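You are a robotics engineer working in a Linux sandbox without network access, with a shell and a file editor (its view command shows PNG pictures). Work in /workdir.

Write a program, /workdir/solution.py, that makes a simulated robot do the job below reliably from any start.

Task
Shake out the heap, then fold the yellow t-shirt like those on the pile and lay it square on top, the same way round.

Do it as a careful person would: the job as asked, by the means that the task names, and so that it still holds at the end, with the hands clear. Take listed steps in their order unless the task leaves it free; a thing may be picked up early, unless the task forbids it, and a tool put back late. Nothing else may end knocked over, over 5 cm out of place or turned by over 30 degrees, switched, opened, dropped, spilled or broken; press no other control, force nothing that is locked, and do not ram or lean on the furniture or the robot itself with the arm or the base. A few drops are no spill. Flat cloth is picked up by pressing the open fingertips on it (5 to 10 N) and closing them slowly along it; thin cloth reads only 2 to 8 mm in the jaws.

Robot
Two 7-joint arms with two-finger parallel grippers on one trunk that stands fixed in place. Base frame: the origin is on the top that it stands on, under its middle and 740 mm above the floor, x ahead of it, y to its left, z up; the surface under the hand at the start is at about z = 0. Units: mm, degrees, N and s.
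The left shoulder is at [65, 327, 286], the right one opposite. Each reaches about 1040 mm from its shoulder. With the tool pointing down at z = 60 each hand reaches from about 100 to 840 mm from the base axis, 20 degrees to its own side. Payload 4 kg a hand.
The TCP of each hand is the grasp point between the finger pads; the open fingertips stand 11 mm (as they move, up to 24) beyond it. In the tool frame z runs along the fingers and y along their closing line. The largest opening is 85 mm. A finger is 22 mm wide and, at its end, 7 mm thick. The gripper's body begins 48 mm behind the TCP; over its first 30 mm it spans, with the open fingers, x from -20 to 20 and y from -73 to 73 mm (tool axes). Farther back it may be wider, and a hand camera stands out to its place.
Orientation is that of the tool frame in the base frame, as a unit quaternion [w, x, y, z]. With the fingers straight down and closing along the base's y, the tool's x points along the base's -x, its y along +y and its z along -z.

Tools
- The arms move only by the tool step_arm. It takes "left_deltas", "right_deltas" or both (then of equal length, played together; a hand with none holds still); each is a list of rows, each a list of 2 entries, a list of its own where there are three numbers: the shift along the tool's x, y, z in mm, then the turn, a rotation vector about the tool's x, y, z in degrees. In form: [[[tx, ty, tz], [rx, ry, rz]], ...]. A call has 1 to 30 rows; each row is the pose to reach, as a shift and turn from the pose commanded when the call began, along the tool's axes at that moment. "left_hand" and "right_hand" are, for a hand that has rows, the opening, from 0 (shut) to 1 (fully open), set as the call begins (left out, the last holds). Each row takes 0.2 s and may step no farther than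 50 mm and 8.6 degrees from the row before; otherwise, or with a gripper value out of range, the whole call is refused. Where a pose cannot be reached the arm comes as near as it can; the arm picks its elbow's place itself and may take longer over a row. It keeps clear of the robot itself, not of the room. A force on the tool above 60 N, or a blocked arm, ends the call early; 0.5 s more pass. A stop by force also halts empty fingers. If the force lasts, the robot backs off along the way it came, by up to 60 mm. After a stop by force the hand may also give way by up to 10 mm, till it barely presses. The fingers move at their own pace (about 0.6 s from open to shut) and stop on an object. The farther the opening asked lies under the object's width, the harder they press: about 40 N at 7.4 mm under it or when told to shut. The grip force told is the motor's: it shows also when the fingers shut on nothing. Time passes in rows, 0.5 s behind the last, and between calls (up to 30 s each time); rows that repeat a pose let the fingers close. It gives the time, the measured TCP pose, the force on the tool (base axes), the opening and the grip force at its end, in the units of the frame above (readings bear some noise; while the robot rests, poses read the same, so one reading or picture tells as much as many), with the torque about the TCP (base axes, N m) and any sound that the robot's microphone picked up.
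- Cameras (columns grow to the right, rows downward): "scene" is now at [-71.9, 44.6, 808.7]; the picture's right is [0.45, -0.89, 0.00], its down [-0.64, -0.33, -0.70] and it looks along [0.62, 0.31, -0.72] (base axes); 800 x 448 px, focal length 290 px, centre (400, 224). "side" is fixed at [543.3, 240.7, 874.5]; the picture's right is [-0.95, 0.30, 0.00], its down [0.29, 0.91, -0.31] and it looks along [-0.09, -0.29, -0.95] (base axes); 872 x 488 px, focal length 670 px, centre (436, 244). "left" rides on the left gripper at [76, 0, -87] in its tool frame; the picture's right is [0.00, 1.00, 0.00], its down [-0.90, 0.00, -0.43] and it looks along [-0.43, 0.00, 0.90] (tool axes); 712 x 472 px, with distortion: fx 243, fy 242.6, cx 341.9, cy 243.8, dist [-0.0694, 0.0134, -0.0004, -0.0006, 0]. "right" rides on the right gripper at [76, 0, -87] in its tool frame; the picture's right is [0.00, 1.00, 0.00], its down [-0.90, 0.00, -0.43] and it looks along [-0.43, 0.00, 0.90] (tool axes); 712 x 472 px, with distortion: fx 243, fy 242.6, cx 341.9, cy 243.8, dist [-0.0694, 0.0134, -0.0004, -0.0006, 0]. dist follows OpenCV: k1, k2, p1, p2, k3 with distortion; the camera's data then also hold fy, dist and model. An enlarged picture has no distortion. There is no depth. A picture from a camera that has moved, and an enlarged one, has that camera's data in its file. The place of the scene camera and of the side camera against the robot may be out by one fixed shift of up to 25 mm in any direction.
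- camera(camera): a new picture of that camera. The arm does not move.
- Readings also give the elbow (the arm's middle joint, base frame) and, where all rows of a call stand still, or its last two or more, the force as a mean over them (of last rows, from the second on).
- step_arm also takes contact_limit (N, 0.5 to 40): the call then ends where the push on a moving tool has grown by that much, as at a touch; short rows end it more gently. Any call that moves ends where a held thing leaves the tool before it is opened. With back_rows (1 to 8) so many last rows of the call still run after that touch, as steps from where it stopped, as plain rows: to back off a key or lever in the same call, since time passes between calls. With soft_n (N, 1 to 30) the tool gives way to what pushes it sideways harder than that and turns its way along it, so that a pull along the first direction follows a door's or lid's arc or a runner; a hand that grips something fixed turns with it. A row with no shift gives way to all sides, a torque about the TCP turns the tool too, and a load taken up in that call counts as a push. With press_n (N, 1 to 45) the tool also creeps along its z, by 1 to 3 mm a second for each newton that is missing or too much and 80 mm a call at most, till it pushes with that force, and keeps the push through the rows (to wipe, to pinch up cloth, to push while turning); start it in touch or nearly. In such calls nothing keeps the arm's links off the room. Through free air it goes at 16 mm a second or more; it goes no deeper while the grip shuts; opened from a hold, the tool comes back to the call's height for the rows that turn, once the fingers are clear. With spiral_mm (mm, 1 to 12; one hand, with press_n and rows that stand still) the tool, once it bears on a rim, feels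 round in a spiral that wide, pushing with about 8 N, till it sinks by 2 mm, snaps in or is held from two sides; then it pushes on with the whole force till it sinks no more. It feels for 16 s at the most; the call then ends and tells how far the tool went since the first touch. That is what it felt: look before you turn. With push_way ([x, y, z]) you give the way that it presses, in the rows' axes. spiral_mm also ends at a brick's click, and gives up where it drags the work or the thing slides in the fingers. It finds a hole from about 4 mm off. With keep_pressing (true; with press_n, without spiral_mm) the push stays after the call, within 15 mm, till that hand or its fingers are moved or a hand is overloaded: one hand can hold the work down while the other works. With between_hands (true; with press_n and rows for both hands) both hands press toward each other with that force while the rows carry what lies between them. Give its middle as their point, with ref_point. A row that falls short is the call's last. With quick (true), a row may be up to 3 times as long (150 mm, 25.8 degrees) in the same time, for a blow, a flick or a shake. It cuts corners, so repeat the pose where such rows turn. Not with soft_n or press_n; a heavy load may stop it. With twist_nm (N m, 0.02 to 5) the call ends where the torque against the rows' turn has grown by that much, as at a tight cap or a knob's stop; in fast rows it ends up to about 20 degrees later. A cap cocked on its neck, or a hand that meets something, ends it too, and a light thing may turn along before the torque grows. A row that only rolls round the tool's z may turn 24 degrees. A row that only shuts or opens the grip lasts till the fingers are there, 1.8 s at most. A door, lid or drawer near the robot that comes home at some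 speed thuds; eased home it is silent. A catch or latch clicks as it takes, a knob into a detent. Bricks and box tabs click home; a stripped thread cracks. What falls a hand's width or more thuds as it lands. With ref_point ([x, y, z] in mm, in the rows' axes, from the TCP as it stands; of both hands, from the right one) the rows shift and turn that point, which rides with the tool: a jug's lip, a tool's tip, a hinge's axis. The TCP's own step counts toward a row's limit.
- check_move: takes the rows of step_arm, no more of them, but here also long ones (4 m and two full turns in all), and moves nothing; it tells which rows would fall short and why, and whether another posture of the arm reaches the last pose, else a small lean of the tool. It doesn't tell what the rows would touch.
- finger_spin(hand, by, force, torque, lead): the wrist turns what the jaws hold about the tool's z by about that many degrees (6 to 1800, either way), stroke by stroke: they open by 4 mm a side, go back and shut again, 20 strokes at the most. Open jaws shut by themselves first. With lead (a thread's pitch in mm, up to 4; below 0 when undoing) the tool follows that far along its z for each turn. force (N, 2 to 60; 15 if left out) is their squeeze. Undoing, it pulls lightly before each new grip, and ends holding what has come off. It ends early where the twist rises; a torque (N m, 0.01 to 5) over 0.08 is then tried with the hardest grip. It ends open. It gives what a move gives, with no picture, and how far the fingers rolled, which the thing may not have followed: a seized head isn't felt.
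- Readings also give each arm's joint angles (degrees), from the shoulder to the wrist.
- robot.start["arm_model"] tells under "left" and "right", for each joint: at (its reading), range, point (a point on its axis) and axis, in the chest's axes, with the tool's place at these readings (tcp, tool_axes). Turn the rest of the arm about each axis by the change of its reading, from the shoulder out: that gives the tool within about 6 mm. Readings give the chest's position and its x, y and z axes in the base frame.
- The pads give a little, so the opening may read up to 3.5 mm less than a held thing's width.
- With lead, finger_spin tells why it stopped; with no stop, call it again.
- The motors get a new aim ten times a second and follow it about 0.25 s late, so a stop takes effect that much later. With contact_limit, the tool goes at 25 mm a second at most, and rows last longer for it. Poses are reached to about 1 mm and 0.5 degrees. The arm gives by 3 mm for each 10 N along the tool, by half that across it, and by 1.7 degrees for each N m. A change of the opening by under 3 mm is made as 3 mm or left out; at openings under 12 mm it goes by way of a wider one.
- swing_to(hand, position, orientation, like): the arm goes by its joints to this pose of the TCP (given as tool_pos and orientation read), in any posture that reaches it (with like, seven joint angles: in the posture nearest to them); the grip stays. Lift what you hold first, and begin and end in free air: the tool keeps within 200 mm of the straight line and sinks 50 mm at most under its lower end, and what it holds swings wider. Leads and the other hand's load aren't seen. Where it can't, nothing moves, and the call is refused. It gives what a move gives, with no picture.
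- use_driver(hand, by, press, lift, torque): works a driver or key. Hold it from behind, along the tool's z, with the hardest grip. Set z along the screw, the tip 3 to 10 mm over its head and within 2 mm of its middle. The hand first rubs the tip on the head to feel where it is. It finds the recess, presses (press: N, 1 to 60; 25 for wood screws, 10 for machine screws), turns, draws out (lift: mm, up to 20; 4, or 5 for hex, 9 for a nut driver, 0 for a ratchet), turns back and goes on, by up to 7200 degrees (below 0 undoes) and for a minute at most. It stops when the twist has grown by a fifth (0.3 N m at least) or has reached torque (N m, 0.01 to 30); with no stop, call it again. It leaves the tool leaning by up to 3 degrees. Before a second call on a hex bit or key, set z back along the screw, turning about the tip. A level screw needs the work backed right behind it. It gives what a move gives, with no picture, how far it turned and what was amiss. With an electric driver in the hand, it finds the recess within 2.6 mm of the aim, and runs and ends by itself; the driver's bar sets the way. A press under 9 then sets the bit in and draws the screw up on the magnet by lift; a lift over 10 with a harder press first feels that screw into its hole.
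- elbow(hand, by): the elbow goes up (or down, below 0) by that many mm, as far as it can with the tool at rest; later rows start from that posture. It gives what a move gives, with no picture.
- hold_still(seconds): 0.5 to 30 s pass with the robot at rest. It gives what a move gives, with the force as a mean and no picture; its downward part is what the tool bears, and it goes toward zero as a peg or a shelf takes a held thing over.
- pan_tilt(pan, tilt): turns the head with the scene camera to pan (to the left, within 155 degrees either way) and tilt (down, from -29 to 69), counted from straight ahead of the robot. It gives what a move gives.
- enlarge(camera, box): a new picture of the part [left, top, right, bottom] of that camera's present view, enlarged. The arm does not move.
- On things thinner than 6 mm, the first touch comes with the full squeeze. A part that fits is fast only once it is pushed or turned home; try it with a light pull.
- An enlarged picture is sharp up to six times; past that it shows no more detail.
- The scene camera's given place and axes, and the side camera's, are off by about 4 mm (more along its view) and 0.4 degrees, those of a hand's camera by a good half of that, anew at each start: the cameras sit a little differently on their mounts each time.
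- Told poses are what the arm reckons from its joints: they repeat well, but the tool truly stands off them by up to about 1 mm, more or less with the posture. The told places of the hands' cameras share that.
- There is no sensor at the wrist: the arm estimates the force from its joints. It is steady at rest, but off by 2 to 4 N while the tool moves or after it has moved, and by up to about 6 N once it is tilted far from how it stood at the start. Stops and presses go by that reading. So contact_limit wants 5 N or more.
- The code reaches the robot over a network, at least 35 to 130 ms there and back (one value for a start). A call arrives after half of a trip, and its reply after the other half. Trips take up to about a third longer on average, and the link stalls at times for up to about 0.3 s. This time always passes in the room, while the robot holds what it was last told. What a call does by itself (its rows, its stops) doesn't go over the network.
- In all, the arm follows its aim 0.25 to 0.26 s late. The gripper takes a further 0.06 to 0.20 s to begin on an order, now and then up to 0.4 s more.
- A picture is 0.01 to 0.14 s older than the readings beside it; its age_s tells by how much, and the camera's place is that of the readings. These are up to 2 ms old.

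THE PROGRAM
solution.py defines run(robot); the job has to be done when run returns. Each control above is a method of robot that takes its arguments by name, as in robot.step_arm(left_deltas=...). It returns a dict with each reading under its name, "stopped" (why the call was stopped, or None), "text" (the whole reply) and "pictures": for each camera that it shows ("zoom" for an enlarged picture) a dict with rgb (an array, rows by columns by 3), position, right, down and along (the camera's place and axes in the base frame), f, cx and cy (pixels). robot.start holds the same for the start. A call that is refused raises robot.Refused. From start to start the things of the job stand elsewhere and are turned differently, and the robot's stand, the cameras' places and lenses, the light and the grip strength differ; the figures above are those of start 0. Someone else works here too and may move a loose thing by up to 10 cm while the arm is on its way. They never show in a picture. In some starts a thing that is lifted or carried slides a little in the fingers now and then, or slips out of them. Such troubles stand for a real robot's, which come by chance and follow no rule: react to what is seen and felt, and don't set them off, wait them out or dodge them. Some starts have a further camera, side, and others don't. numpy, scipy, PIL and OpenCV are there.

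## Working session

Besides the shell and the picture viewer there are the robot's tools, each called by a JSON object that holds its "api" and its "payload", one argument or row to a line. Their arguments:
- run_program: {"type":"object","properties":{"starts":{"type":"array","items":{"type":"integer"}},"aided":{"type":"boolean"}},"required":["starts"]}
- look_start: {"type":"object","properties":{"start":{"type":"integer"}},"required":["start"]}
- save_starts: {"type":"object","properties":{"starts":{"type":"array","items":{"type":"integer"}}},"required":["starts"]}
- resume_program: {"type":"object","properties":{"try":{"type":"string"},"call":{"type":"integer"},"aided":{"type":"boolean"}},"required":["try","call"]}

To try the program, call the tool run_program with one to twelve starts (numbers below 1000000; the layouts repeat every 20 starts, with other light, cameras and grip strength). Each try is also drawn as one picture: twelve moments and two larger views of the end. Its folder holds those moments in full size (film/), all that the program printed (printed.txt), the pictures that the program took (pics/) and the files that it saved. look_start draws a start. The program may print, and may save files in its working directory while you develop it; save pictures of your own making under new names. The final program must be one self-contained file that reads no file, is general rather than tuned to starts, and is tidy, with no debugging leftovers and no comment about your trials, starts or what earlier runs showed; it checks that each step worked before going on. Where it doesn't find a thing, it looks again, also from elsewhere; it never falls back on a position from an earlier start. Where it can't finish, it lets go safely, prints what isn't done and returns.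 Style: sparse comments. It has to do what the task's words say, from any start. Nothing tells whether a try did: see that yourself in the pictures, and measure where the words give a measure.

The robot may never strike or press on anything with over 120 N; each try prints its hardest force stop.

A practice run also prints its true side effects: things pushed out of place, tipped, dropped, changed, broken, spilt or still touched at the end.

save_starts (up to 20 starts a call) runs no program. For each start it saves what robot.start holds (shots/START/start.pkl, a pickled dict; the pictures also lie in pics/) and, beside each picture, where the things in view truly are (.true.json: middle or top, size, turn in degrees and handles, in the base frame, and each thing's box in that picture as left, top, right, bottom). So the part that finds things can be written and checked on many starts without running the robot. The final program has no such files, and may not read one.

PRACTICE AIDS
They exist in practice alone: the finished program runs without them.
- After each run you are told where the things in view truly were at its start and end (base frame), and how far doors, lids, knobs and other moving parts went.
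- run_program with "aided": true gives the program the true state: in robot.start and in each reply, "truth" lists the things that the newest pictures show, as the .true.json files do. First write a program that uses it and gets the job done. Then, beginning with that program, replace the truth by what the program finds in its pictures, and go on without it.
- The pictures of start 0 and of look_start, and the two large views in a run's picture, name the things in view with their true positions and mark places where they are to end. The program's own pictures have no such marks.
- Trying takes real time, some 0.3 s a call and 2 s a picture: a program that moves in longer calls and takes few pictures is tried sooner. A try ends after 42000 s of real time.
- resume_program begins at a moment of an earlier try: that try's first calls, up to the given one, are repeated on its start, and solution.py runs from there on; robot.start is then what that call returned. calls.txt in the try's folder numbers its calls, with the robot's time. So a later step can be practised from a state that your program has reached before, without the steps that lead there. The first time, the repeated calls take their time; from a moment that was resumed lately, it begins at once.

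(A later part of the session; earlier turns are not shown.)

```bash
cd /workdir && sed -n 1,320p src/job.py
```

```text
# ---------------------------------------------------------------- the job

ALONG_CREASE = 194.0, 20.0  # where the collar end's hand and the other one hold the halved shirt
# The hands' way over the pile that doubles both sides under: toward the held side, and above the pile's top.
TUCK = (100, 388), (20, 335), (-112, 198), (-20, 103), (58, 36), (92, 20)
PARTS = [vec(x, y) for x in np.linspace(-BODY, BODY, 6) for y in np.linspace(0, 440, 7)] + [vec(-260, 350), vec(260, 350)]
PATIENCE = 800.0  # seconds
PATIENCE = 250.0  #DEV


class Stuck(Exception):
    pass


def middle(poses):
    return (poses[LEFT][:2] + poses[RIGHT][:2]) / 2


def apart(poses):
    return poses[LEFT][:2] - poses[RIGHT][:2]


def abreast(poses, centre, z, span, turn=0.0):
    """Both hands on a level line, turned with it from these poses; when close together, their wrists lean apart."""
    line, splay = way(bearing(apart(poses)) + turn), np.clip((290 - span) / 10, 0, 10)
    return {h: pose(centre + s * line * span / 2, z, poses[h][3] + turn, -s * line * splay) for h, s in zip(HANDS, (1, -1))}


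class Folder:
    def __init__(self, robot):
        self.arms = Arms(robot)
        self.room, self.plans = None, {}
        self.gripping = set()
        self.by_ends, self.over_pile = False, False

    # ---- looking

    def survey(self):
        arms = self.arms
        for hand in HANDS:
            arms.swing(hand, arms.plain(hand, arms.shoulder[hand][:2] + (330, 0), 420))
        arms.now = arms.robot.pan_tilt(pan=0, tilt=55)
        pics = [arms.picture('scene')]
        for x, y in ((330, 300), (640, 200), (400, 520), (450, 130)):
            arms.move({LEFT: arms.viewpoint(LEFT, vec(x, y), 450), RIGHT: arms.viewpoint(RIGHT, vec(x, -y), 450)}, step=100)
            pics += [arms.picture(hand) for hand in HANDS]
            if len(pics) >= 5:
                self.room = Room(find_table(pics), arms)
                pile = find_pile(pics, self.room.inside)
                if pile is not None:
                    self.room.top = pile.height + 15
                    self.note_pile(pile)
                    return pics
        raise Stuck('the pile was not found')

    def feel_pile(self):
        """Takes the pile's height from a light touch."""
        arms, pile = self.arms, self.room.pile
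        hand = self.nearest_hand(pile.frame.origin)
        spot = arms.plain(hand, pile.frame.origin, pile.height + 35)
        self.go({hand: at_height(spot, 250), OTHER[hand]: self.rest(OTHER[hand])}, {hand: spot}, step=70, grip={hand: 0})
        if not arms.move({hand: arms.at(hand, z=8)}, contact_limit=6):
            self.room.top = arms.tip(hand)[2]
        log('felt', arms.tip(hand), arms.force(hand))  #DEV
        self.go({hand: arms.at(hand, z=250)}, step=100)

    def note_pile(self, pile):
        self.room.put_pile(pile)
        self.plans = {}
        log('pile', pile.frame.origin, round(bearing(pile.frame.y)), pile.size, pile.height, 'table', self.room.offsets, bearing(self.room.normals[0]))  #DEV

    def view(self, centre, aside=130):
        """Pictures from above this place, by the hands that are free."""
        arms, pics = self.arms, []
        if self.gripping:
            (holder,) = self.gripping
            hand = OTHER[holder]
            centre = centre + 50 * unit(centre - arms.pose[holder][:2])
            stops = [{hand: arms.viewpoint(hand, centre + k * way(arms.heading(hand, centre)), beside=arms.pose[holder])} for k in (-110, 70)]
        else:
            stops = [{h: arms.viewpoint(h, centre + (0, aside * s)) for h, s in zip(HANDS, (1, -1))}]
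        for stop in stops:
            self.go(stop, step=100, grip={h: 85 for h in stop})
            pics += [arms.picture(hand) for hand in stop]
        self.watch_pile(pics)
        return pics

    def look(self, centre, z=3):
        sight = Sight(self.view(centre), self.room, centre, z)
        dump(sight)  #DEV
        if len(sight.points) < 500:
            raise Lost('the shirt is not where it was laid')
        return sight

    def watch_pile(self, pics):
        """Finds the pile anew if bare table shows where it stood."""
        pile = self.room.pile
        grid = Grid(pile.frame.origin, 170, 4)
        top = pile.distance(grid.xy) < -12
        views = [look_down(pic, grid, pile.height) for pic in pics]
        bare = [(top & seen & ~solid(yellow(rgb), 1)).sum() / top.sum() for rgb, seen in views if seen[top].mean() > .6]
        if bare and min(bare) > .06 and not self.gripping:
            self.measure_pile()

    def view_pile(self):
        """Pictures from above two opposite edges of the pile."""
        arms, frame = self.arms, self.room.pile.frame
        near = self.nearest_hand(frame.origin)
        pics = []
        self.go({OTHER[near]: self.rest(OTHER[near])}, step=100)
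        for aside in (-110, 110):
            target = frame.origin + aside * way(arms.heading(near, frame.origin) + 90)
            self.go({near: arms.viewpoint(near, target, 340)}, step=100, grip={near: 85})
            pics.append(arms.picture(near))
        return pics

    def measure_pile(self):
        old = self.room.pile
        pile = find_pile(self.view_pile(), self.room.inside, old)
        log('pile now', *([pile.frame.origin, round(bearing(pile.frame.y), 1), pile.size, pile.height] if pile else []))  #DEV
        if pile is not None and np.abs(pile.size - old.size).max() < 16:
            if norm(pile.frame.origin - old.frame.origin) > 20:
                self.note_pile(pile)
            self.room.pile = pile

    # ---- gripping

    def nearest_hand(self, xy):
        return min(HANDS, key=lambda h: self.room.cost(('low', h), xy) + norm(xy - self.room.bases[h]) / 100)

    def rest(self, hand):
        return self.arms.plain(hand, self.arms.shoulder[hand][:2] + way(25 if hand == LEFT else -25) * 410, 330)

    def go(self, *ways, **options):
        """A move that keeps above the pile and clear of the other arm, and makes sure that the cloth is still held."""
        arms, fine, at = self.arms, [], dict(self.arms.pose)
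        for goal in ways:
            path = [{h: at[h] + (p - at[h]) * k for h, p in goal.items()} for k in np.linspace(0, 1, 13)[1:]]
            low = [w for w in path if any(p[2] < self.room.floor(p[:2]) for p in w.values())]
            fine += [{h: at_height(p, max(p[2], self.room.floor(p[:2]))) for h, p in w.items()} for w in low[::2] + [goal]]
            at.update(goal)
        if arms.least_gap({}, *fine) < min(2, arms.gap({}) - 3):
            log('   gap', arms.least_gap({}, *fine), arms.pose, fine[-1], [f.name for f in traceback.extract_stack()[-4:-1]])  #DEV
            raise Lost('the arms would meet')
        arrived = arms.move(*fine, **options)
        held = {h for h in self.gripping if arms.width(h) > 1}
        if held != self.gripping:
            self.gripping = held
            raise Lost('the cloth slipped out')
        if not arrived and 'contact_limit' not in options:
            raise Lost('a hand did not get there')

    def wrist(self, hand, yaws, xy, turn=0.0, later=None):
        """Of these yaws, the one that leaves the wrist most room here and, turned, at a later place; and the room lacking."""
        now = self.arms.heading(hand, xy)
        then = now if later is None else self.arms.heading(hand, later)
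        yaws = [now + wrap(yaw - now) + k for yaw in yaws for k in (0, -360, 360)]
        yaw = min(yaws, key=lambda y: max(abs(y - now) + 10, abs(y + turn - then)))
        return np.clip(yaw, now - WRIST_PLAY, now + WRIST_PLAY), max(abs(yaw - now), abs(yaw + turn - then), WRIST_PLAY) - WRIST_PLAY

    def stance(self, hand, xy, yaws, turn=0.0, later=None, lean=(0, 0)):
        """The pose for a pinch with both fingertips level."""
        heading, (yaw, _) = self.arms.heading(hand, xy), self.wrist(hand, yaws, xy, turn, later)
        for share in np.linspace(0, 1, 7):
            facing = yaw + share * wrap(heading - yaw, 180)
            p = pose(xy, 0, facing, way(facing) * (way(facing) @ lean))
            reaching = self.arms.reaching_lean(hand, p, along=facing, limit=14 + 36 * share)
            if reaching is not None:
                return pose(xy, 0, facing, reaching)
        return pose(xy, 0, heading)

    def pinch(self, spots, inward, thickness=3.0, opening=OPENING):
        """Presses the open fingertips on the cloth and shuts them; a hand that misses tries farther inward."""
        arms = self.arms
        for hand in spots:
            arms.settle(hand, 70)
        for _ in range(3):
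            self.go({h: at_height(p, max(85 + thickness, .5 * arms.pose[h][2])) for h, p in spots.items()},
                    step=100, grip={h: opening for h in spots})
            for hand in spots:
                arms.settle(hand, 45)
            if min(self.room.pile.distance(p[:2]) for p in spots.values()) < 50:
                self.go({h: arms.at(h, z=max(self.room.top + 18, thickness + 20)) for h in spots})
                self.go({h: arms.at(h, z=thickness + 1) for h in spots}, contact_limit=10)
            else:
                self.go({h: arms.at(h, z=thickness + 14) for h in spots}, {h: arms.at(h, z=thickness + 1) for h in spots})
            arms.move(*[{h: arms.at(h) for h in spots}] * 2, press_n=7)
            arms.move(*[{h: arms.at(h, z=arms.tip(h)[2]) for h in spots}] * 3, press_n=7, grip={h: 0 for h in spots})
            arms.move({h: arms.at(h, z=arms.tip(h)[2] + 6) for h in spots})
            self.gripping |= {h for h in spots if arms.width(h) > 1}
            spots = {h: pose(p[:2] + inward[h] * 8, 0, p[3], p[4:]) for h, p in spots.items() if h not in self.gripping}
            if not spots:
                return
            self.go({h: arms.at(h, z=arms.pose[h][2] + 50) for h in spots})
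        raise Lost('the cloth could not be pinched')

    def release(self, hands=HANDS, slide=0, opening=36, rise=3):
        """Opens the jaws; a slide then unrolls the edge that they held."""
        arms = self.arms
        self.gripping -= set(hands)
        arms.move(grip={h: opening for h in hands})
        slid = {h: arms.at(h, arms.pose[h][:2] + slide, arms.pose[h][2] + rise) for h in hands}
        away = unit(apart(arms.pose)) * np.clip((280 - self.span()) / 2, 0, 60)
        self.go(slid, {h: p + pose(away if h == LEFT else -away, 90, 0) for h, p in slid.items()})

    def span(self):
        return norm(apart(self.arms.pose))

    def pair(self, centre, z, span, turn=0.0):
        return abreast(self.arms.pose, centre, z, span, turn)

    def carry(self, centre, z, span, line):
        """Lifts what both hands hold, and takes it to this place and line."""
        start, first = middle(self.arms.pose), max(self.span(), 260)
        turn = wrap(bearing(line) - 90) - wrap(bearing(apart(self.arms.pose)) - 90)
        shares = zip((0, .2, .4, .6, .8, 1), (.35, .65, .85, 1, 1, 1))
        self.go(*[self.pair(start + (centre - start) * k, z * up, first + (span - first) * k, turn * k) for k, up in shares], step=70)
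        for hand in HANDS:
            self.arms.raise_elbow(hand)

    # ---- from a heap to an open shirt

    def take_heap(self, xy):
        """Looks again from nearer, and takes the top of the heap."""
        arms, hand = self.arms, min(HANDS, key=lambda h: self.room.cost(('low', h), xy) + 3 * (h == LEFT))
        self.go({hand: arms.viewpoint(hand, xy, 330), OTHER[hand]: self.rest(OTHER[hand])}, step=100)
        pics = [arms.picture(hand)]
        self.watch_pile(pics)
        sight = Sight(pics, self.room, xy, 35, 300)
        if len(sight.points) < 1000:
            raise Lost('the heap is not where it was')
        xy = sight.points.mean(0)
        self.go({hand: arms.plain(hand, xy, 170), OTHER[hand]: self.rest(OTHER[hand])}, step=100)
        for z in (62, 30):
            self.go({hand: arms.plain(hand, xy, z)}, grip={hand: 60})
            arms.move(grip={hand: 0})
            arms.move({hand: arms.at(hand, z=z + 40)})
            if arms.width(hand) > 1:
                self.gripping.add(hand)
                return
            arms.move(grip={hand: 60})
        raise Lost('the heap could not be taken')

    def take_corner(self, sight, corners=()):
        """Pinches one of these corners, or else an end that sticks out; tells whether it was one of the corners."""
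        centre = sight.points.mean(0)
        ends = [(hold.place, hold.inward, -10) for hold in corners]
        ends += [sight.end(sight.points[np.argmax(sight.points @ way(a))]) for a in range(0, 360, 15)]
        options = [(self.room.cost(('pinch', h), spot) + blunt - norm(spot - centre) / 40 + self.room.whim * self.room.chance.random(), h, i)
                   for i, (spot, _, blunt) in enumerate(ends) for h in HANDS]
        cost, hand, choice = min(options)
        spot, inward, _ = ends[choice]
        if cost > 15:
            depth = ndi.distance_transform_edt(sight.cloth)[sight.cloth] * sight.grid.res
            costs = {h: self.room.cost(('pinch', h), sight.points) + short(depth, 35) for h in HANDS}
            hand = min(HANDS, key=lambda h: costs[h].min())
            spot = sight.points[costs[hand].argmin()]
        self.go({OTHER[hand]: self.rest(OTHER[hand])}, step=100)
        self.pinch({hand: self.stance(hand, spot, bearing(inward) + vec(0, 180))}, {hand: inward}, thickness=8, opening=46)
        return cost <= 15 and choice < len(corners)

    def take_anywhere(self):
        """Takes the shirt from wherever it lies, on the table or on the pile."""
        arms, room, on_pile = self.arms, self.room, self.over_pile
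        centre, self.over_pile = room.pile.frame.origin, False
        for place in [centre] if on_pile else np.array([(480, 0), (480, 330), (400, -380), (680, 0), (250, 0)]):
            points = Sight(self.view(place, 170), room, place, 15, 560).points
            if len(points) > (4000 if on_pile else 1000):
                return self.take_corner(self.look(points.mean(0), 10))
        if not on_pile:
            raise Stuck('the shirt is not on the table')
        hand = self.nearest_hand(centre)
        self.go({OTHER[hand]: self.rest(OTHER[hand])}, step=100)
        self.pinch({hand: self.stance(hand, centre, [arms.heading(hand, centre)])}, {hand: room.pile.frame.x * 3}, room.top + 10, 46)
        return False

    def take_tail(self, top, hold_on):
        """Lifts the shirt to this height and draws it out on the table, then pinches the end that hung lowest."""
        arms, room, (hand,) = self.arms, self.room, self.gripping
        travel = top * .7 + 80
        end, tails = vec(0, travel, .41 * top), [vec(0, k * travel, 0) for k in (.27, .5)]
        spots = [(('high', hand), vec(0, 0), 1), (('low', hand), end, .5)]
        spots += [('flat', vec(x, k * travel), .15) for x in (-110, -40, 40, 110) for k in np.linspace(.12, 1, 6)]
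        pairs = [(end, tail) if hand == LEFT else (tail, end) for tail in tails] if hold_on else []
        plans = {h: room.place(spots + [(('pinch', h), tail, 1) for tail in tails], pairs, [1]) for h in ([OTHER[hand]] if hold_on else HANDS)}
        taker = min(plans, key=lambda h: plans[h][0] + 8 * (h == LEFT))
        line = plans[taker][1]
        log('plan tail', hand, taker, round(plans[taker][0], 1), line.origin, round(bearing(line.y)))  #DEV
        yaws = bearing(line.y) + vec(0, 180)
        self.go({hand: arms.at(hand, z=max(arms.pose[hand][2], top * .45)), OTHER[hand]: self.rest(OTHER[hand])},
                {hand: pose(line(0, 0), top, self.wrist(hand, yaws, line(0, 0), later=line(0, travel))[0])}, step=70, grip={OTHER[hand]: 85})
        arms.raise_elbow(hand)
        # The tip trails only if it is dragged as it lands.
        self.go(*[{hand: arms.at(hand, line(0, k * travel), z * top)} for k, z in ((.1, .98), (.62, .75), (1, .41))])
        if not hold_on:
            self.gripping = set()
            arms.move(grip={hand: 85})
        other = arms.pose[hand] if hold_on else self.rest(OTHER[taker])
        self.go({taker: arms.viewpoint(taker, line(0, .3 * travel), 280, other), OTHER[taker]: other}, step=100)
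        sight = Sight([arms.picture(taker)], room, line(0, .35 * travel), 6, 300)
        dump(sight)  #DEV
        points = sight.points[line.local(sight.points)[:, 1] < travel - (130 if hold_on else 50)]
        if len(points) < 100:
            self.by_ends = False
            raise Lost('no end of the shirt lies within reach')
        far = norm(points - line(0, travel)) - 4 * np.maximum(room.cost(('pinch', taker), points) - 20, 0)
        spot, inward, _ = sight.end(points[far.argmax()])
        stances = [self.stance(taker, spot, options) for options in (yaws, yaws[:1], yaws[1:])]
        self.pinch({taker: max(stances, key=lambda p: min(arms.gap({taker: at_height(p, 100)}), 30))}, {taker: inward}, thickness=5, opening=46)

    def stretch(self, z):
        """Draws the held edge taut; gives the span at which it hangs straight."""
        self.go(self.pair(middle(self.arms.pose), z, 590), step=25, contact_limit=6)
        return np.clip(self.span() - 14 - .25 * max(self.span() - 430, 0), 250, 530)

    def shake(self, z, span, size):
        centre, flick = middle(self.arms.pose), across(unit(apart(self.arms.pose))) * size
        up, down = self.pair(centre + flick, z + 1.2 * size, span - 10), self.pair(centre - flick, z - size / 3, span - 10)
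        self.go(up, down, down, up, up, down, down, up, up, self.pair(centre, z, span), step=140)
```

```bash
cd /workdir && sed -n 321,600p src/job.py
```

```text
    def spread(self, lay, depth, span=None, shake=45, keep=None):
        """Shakes the held shirt out and draws it down along the frame's -x, so that it trails flat; gives the span."""
        z = depth + 45
        self.carry(lay(depth * .6, 0), z, span or max(self.span() - 20, 260), lay.y)
        if span is None:
            self.shake(z, self.stretch(z), shake)
            span = self.stretch(z)
        else:
            self.shake(z, span, shake)
        log('span', round(span))  #DEV
        self.go(self.pair(lay(depth + 50, 0), depth + 10, span), step=70)
        slack = span - max(span - 400, 0) / 7
        low = max(10, self.room.floor(np.linspace(lay(10, -span / 2), lay(10, span / 2), 30)).max())
        self.go(self.pair(lay(25, 0), low + 12, slack), self.pair(lay(0, 0), low, slack))
        self.release([h for h in HANDS if h != keep], slide=-lay.x * 42)
        return span

    def plan(self, left, right, senses, then):
        """Where to lay the shirt by these two points, so that one of the pairs in then can be taken next; and the cost."""
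        key = str((left, right, senses, then))
        if key not in self.plans:
            hung, half = hanging(left, right), norm(left - right) / 2
            depth = hung.local(OUTLINE)[:, 0].max()

            def laid(point):
                x, y = hung.local(point)
                return vec(abs(x) - PLEAT, y, 0)

            def place(pair):
                hands = [((kind, h), p, 1) for kind, places in (('low', low), ('high', high), ('pinch', pair)) for h, p in zip(HANDS, places)]
                return self.room.place(spots + hands, [low, high, pair], senses)

            low, high = ([vec(x, s * half, z) for s in (1, -1)] for x, z in ((-20, 10), (depth + 50, depth + 10)))
            spots = [('lie', laid(point), .25 if point[1] < 330 else .12) for point in PARTS]
            spots += [('taut', vec(10, y), .3) for y in np.linspace(-half, half, 9)]
            self.plans[key] = min((place([laid(point) for point in pair]) for pair in then), key=lambda plan: plan[0])
        return self.plans[key]

    def spread_by_ends(self, keep):
        """Most often these are a sleeve and the hem's far corner. One hand holds on."""
        order = 1 if keep == LEFT else -1
        grips, then = (SLEEVE, HEM * [-1, 1])[::order], (SLEEVE, ARM * [-1, 1])[::order]
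        cost, lay = self.plan(*grips, (1, -1), [then])
        log('plan ends', keep, round(cost, 1), lay.origin, round(bearing(lay.x)), lay.sense)  #DEV
        span = self.spread(lay, 350, keep=keep)
        return Shirt(self.look(lay(160, 0)), lay, span)

    def reach_cost(self, left, right):
        return sum(self.room.cost(('pinch', h), xy) for h, xy in zip(HANDS, (left, right))) + self.room.crowding(vec(left, 0), vec(right, 0))

    def holds(self, shirt):
        return shirt.holds({h: self.arms.pose[h][:2] for h in self.gripping}) if shirt.fit > .8 else []

    def let_go(self, lay):
        if self.gripping:
            self.release(list(self.gripping), slide=-lay.x * 42)

    def take_pair(self, left, right, lay):
        """Pinches two holds, with the jaws across the line between them."""
        line, half = bearing(left.place - right.place), norm(left.point - right.point) / 2
        turn = wrap(bearing(lay.y) - 90) - wrap(line - 90)
        holds = {h: (hold, lay(0, s * half)) for h, hold, s in zip(HANDS, (left, right), (1, -1)) if hold.hand is None}
        spots = {h: self.stance(h, hold.place, line + vec(0, 180), turn, later) for h, (hold, later) in holds.items()}
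        flat = all(hold.flat for hold, _ in holds.values())
        self.pinch(spots, {h: hold.inward for h, (hold, _) in holds.items()}, *((3, OPENING) if flat else (5, 44)))

    def best_pair(self, shirt, face_up):
        """The two holds by which the shirt is best laid again, the frame for that, and whether it will lie face up."""
        pairs, options = [], []
        for left, right in itertools.permutations(self.holds(shirt), 2):
            hung = hanging(left.point, right.point)
            free = all(hung.local(w)[0] > 0 and single(hung, w, 30) for w in WAIST)
            if left.hand != RIGHT and right.hand != LEFT and norm(left.point - right.point) > 295 and free:
                cost = sum(self.room.cost(('pinch', h), hold.place) for h, hold in zip(HANDS, (left, right)) if hold.hand is None)
                cost += self.room.crowding(vec(left.place, 0), vec(right.place, 0)) + left.flaw + right.flaw + 15 * min(np.abs(hung.y))
                pairs.append((cost, left, right, hung))
        for cost, left, right, hung in sorted(pairs, key=lambda pair: pair[0])[:4]:
            far = max(HEM, ARM, key=lambda p: hung.local(p * [0, 1])[0])
            for up, (a, b), flaw in ((True, WAIST, 0), (False, (far, far * [-1, 1]), 22)):
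                if cost + flaw < min([option[0] for option in options] + [45]):
                    sense = hung.sense * shirt.frame.sense * (1 if up == face_up else -1)
                    more, lay = self.plan(left.point, right.point, [sense], [(a, b), (b, a)])
                    options.append((cost + flaw + more, left, right, lay, up))
        options.sort(key=lambda option: option[0])
        log('   pairs', *[f'{o[0]:.1f}{o[1].point}{o[2].point}{o[4]:d}' for o in options[:5]])  #DEV
        return options[0][1:] if options and options[0][0] < 45 else None

    # ---- folding

    def collar_hand(self):
        return LEFT if self.room.pile.frame.y[1] > 0 else RIGHT

    def crease(self, frame, side, x, shift=0.0):
        """Both hands' places on a line along the frame's y, x to this side of its middle."""
        top = self.collar_hand()
        return {h: frame(0, y + shift) + across(frame.y) * side * x for h, y in zip((top, OTHER[top]), ALONG_CREASE)}

    def tuck_cost(self, side):
        frame = self.room.pile.frame
        high, low = (self.crease(frame, side, x, -MIDDLE / 2) for x in (TUCK[2][0], TUCK[-1][0] + 20))
        return sum(.2 * self.room.cost(('high', h), high[h]) + self.room.cost(('high', h), low[h]) * .3 for h in HANDS) + 3 * (across(frame.y)[0] * side > 0)

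    def halve(self, shirt):
        """Takes the shirt up by its waist and lays it with the collar half on top; None if the hands cannot."""
        frame = shirt.frame
        left, right = sorted(WAIST, key=lambda w: -frame.place(w)[1])
        level = Frame(vec(0, MIDDLE), vec(frame.sense, 0), vec(0, 1))
        plans = []
        for side in (1, -1):
            spots = self.crease(level, side * frame.sense, SIDE_CREASE)
            cost, lay = self.plan(left, right, [hanging(left, right).sense * frame.sense], [(spots[LEFT], spots[RIGHT])])
            plans.append((cost + self.tuck_cost(side), lay))
        lay = min(plans, key=lambda plan: plan[0])[1]
        log('   halve', round(self.reach_cost(frame.place(left), frame.place(right)), 1), *[round(c, 1) for c, _ in plans])  #DEV
        if lay is None or self.reach_cost(frame.place(left), frame.place(right)) > 20:
            return None
        self.let_go(shirt.lay)
        self.by_ends = False
        self.take_pair(*[Hold(w, frame.place(w), -np.sign(w[0]) * frame.x) for w in (left, right)], lay)
        self.spread(lay, MIDDLE + 3, self.span(), shake=25)
        return lay

    def tuck_plan(self, frame, length, side, facings, splay, along):
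        """The cost of stacking by this side, the poses for the pinch, the way to above the pile, and the way down."""
        arms, pile = self.arms, self.room.pile
        turn, starts = wrap(bearing(pile.frame.y) - bearing(frame.y)), self.crease(frame, side, SIDE_CREASE)
        path = [(self.crease(pile.frame, side, x, -length / 2), self.room.top + z) for x, z in TUCK]
        cost, spots, tuck = self.reach_cost(starts[LEFT], starts[RIGHT]) + self.tuck_cost(side) + splay / 8, {}, [{} for _ in path]
        for hand, facing, sign in zip(HANDS, facings, (-1, 1)):
            yaw = bearing(frame.y) + facing
            spots[hand] = self.stance(hand, starts[hand], [yaw], turn, path[-1][0][hand], sign * 5 * unit(apart(starts)))
            cost += (wrap(spots[hand][3] - yaw) / 10) ** 2
            for poses, (at, z) in zip(tuck, path):
                p = pose(at[hand], z, spots[hand][3] + turn, sign * splay * unit(apart(at)))
                poses[hand] = arms.reachable(hand, arms.reachable(hand, p, along, 45))
                cost += ((poses[hand][3] - p[3]) / 14) ** 2 + norm(poses[hand][4:]) / 100
                # Cloth hangs to the side that the fingers lean to.
                poses[hand][:2] -= pile.frame.x * (pile.frame.x @ poses[hand][4:]) * min(z / 600, .35)
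        start, span = middle(spots) - across(frame.y) * side * 50, norm(apart(spots))
        carry = [abreast(spots, start, 250, span)]
        carry += [abreast(spots, start + (middle(tuck[0]) - start) * k, path[0][1] + 5, span, turn * k) for k in np.linspace(0, 1, 6)[:-1]]
        return cost, side, spots, carry + tuck[:1], tuck

    def stack(self, frame, length):
        """Takes both layers at one side's crease, and doubles both sides under as it lays the shirt on the pile."""
        arms, pile, top = self.arms, self.room.pile, self.collar_hand()
        choices = itertools.product((1, -1), itertools.product((0, 180), repeat=2), (8, 18), (None, bearing(pile.frame.x)))
        best = 60, None
        for cost, side, spots, carry, tuck in sorted((self.tuck_plan(frame, length, *choice) for choice in choices), key=lambda plan: plan[0]):
            if cost < best[0]:
                gap = arms.least_gap(spots, *carry, *tuck)
                best = min(best, (cost + short(gap, 30) + 60 * (gap < 4), side, spots, carry, tuck), key=lambda plan: plan[0])
        if best[1] is None:
            return False
        cost, side, spots, carry, tuck = best
        log('   stack', round(cost, 1), 'side', side, 'gap', round(arms.least_gap(spots, *carry, *tuck)), *spots.values(), '|', *tuck[2].values(), '|', *tuck[-1].values())  #DEV
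        self.pinch(spots, {top: -frame.y, OTHER[top]: frame.y}, thickness=6)
        self.go(*carry, step=70)
        self.over_pile = True
        for hand in HANDS:
            arms.raise_elbow(hand)
        self.go(*tuck[:1] * 3, *tuck[1:3], step=28)
        self.go(*tuck[3:], step=32)
        self.release(slide=across(pile.frame.y) * side * 30, opening=28, rise=1)
        return True

    def stacked(self):
        """Whether the pile is now higher by one shirt, square, and hardly larger."""
        pile, pics = self.room.pile, self.view_pile()
        stack = find_pile(pics, self.room.inside, Pile(*pile.frame.origin, bearing(pile.frame.y), *pile.size, pile.height + 18))
        if stack is None:
            return True  #DEV
            return False
        turn = wrap(bearing(stack.frame.y) - bearing(pile.frame.y))
        log('stack', pile.frame.local(stack.frame.origin), round(turn, 1), stack.size, stack.height, 'mark', stack.frame.local(stack.mark), 'out', round(stack.sticking_out))  #DEV
        return True  #DEV
        return (stack.height > pile.height + 10 and abs(turn) < 10 and (stack.size < pile.size + 40).all()
                and abs(stack.frame.local(stack.mark)[0]) < 22 and stack.sticking_out < 18)

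    # ---- the whole job

    def shake_out(self, at_end):
        """From a hold by one hand, gets two far ends of the shirt into the hands, and lays it out by them."""
        self.over_pile = False
        if not at_end:
            self.take_tail(400, hold_on=False)
        (hand,) = self.gripping
        self.by_ends = True
        self.take_tail(620, hold_on=True)
        shirt = self.spread_by_ends(OTHER[hand] if at_end else hand)
        return shirt, shirt.face_up()

    def advance(self, shirt, face_up):
        """One more step from the way the shirt lies; gives the way it lies then, or None once it is on the pile."""
        log('shirt fit', round(shirt.fit, 2), *shirt.grips, 'up', face_up, *[f'{h.point}{h.hand or ("" if h.flat else "e")}' for h in self.holds(shirt)])  #DEV
        lay = self.halve(shirt) if face_up and shirt.waist_lies_clear() else None
        if lay is not None:
            self.measure_pile()
            halved = Halved(self.look(lay(100, 0), 6), lay)
            if halved.neat() and self.stack(halved.frame, halved.length):
                return None
            self.vary()
            shirt = Shirt(halved.sight, lay, norm(WAIST[0] - WAIST[1]), tuple(WAIST))
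            face_up = shirt.face_up()
        choice = self.best_pair(shirt, face_up)
        if choice is None:
            self.vary()
            corners = [hold for hold in self.holds(shirt) if hold.flat and hold.flaw < 3]
            return self.shake_out(bool(self.gripping) or self.take_corner(shirt.sight, corners))
        left, right, lay, up = choice
        if not (left.hand or right.hand):
            self.let_go(shirt.lay)
        depth = hanging(left.point, right.point).local(OUTLINE)[:, 0].max()
        self.by_ends = True
        self.take_pair(left, right, lay)
        span = self.spread(lay, depth, self.span() if left.flat and right.flat else None)
        shirt = Shirt(self.look(lay(depth / 2, 0)), lay, span, (left.point, right.point))
        return shirt, shirt.face_up(up)

    def vary(self):
        """Lets chance into the plans, so that what has failed is not repeated in just the same way."""
        self.room.whim, self.plans = min(self.room.whim + 2, 8), {}

    def recover(self):
        """Brings the arms back to their usual posture, with at most one of them holding the shirt."""
        arms = self.arms
        self.vary()
        self.gripping = {h for h in self.gripping if arms.width(h) > 1}
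        if len(self.gripping) == 2:
            hand = max(HANDS, key=arms.swivel)
            self.gripping.remove(hand)
            arms.move(grip={hand: 45})
        away = unit(apart(arms.pose)) * np.clip((300 - self.span()) / 2, 0, 70)
        arms.move({h: p + pose(away if h == LEFT else -away, max(280 - p[2], 0), 0) for h, p in arms.pose.items()}, step=70)
        for hand in sorted(HANDS, key=lambda h: -arms.least_gap({}, {h: self.rest(h)})):
            if hand not in self.gripping or arms.swivel(hand) > 45:
                arms.move({hand: self.rest(hand)}, step=70)
            arms.settle(hand, 45)

    def work(self):
        heap = Sight(self.survey()[1:], self.room, (450, 0), 35, 700).points
        felt, state = False, None
        while True:
            try:
                if self.over_pile and not self.gripping and self.stacked():
                    return
                if self.arms.now['time'] > PATIENCE:
                    raise Stuck('the shirt is not folded and stacked')
                if not felt:
                    felt = True
                    self.feel_pile()
                if len(heap) > 1000:
                    heap, centre = [], heap.mean(0)
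                    self.take_heap(centre)
                state = self.advance(*state) if state else self.shake_out(self.by_ends if self.gripping else self.take_anywhere())
            except (Lost, self.arms.robot.Refused) as trouble:
                log('LOST', trouble)  #DEV
                state = None
                self.recover()

    def withdraw(self):
        """Puts down whatever is still held, and takes the hands clear one after the other."""
        arms, held = self.arms, list(self.gripping)
        self.gripping = set()
        if held:
            arms.move({h: arms.at(h, z=min(arms.pose[h][2], 120)) for h in held}, contact_limit=15)
            arms.move(grip={h: 60 for h in held})
        for hand in HANDS:
            arms.move({hand: arms.at(hand, z=max(arms.pose[hand][2], 250))}, {hand: self.rest(hand)}, step=100)


def run(robot):
    robot = Logged(robot)  #DEV
    folder = Folder(robot)
    try:
        folder.work()
    except Stuck as trouble:
        print('Not done:', trouble)
    folder.withdraw()
```

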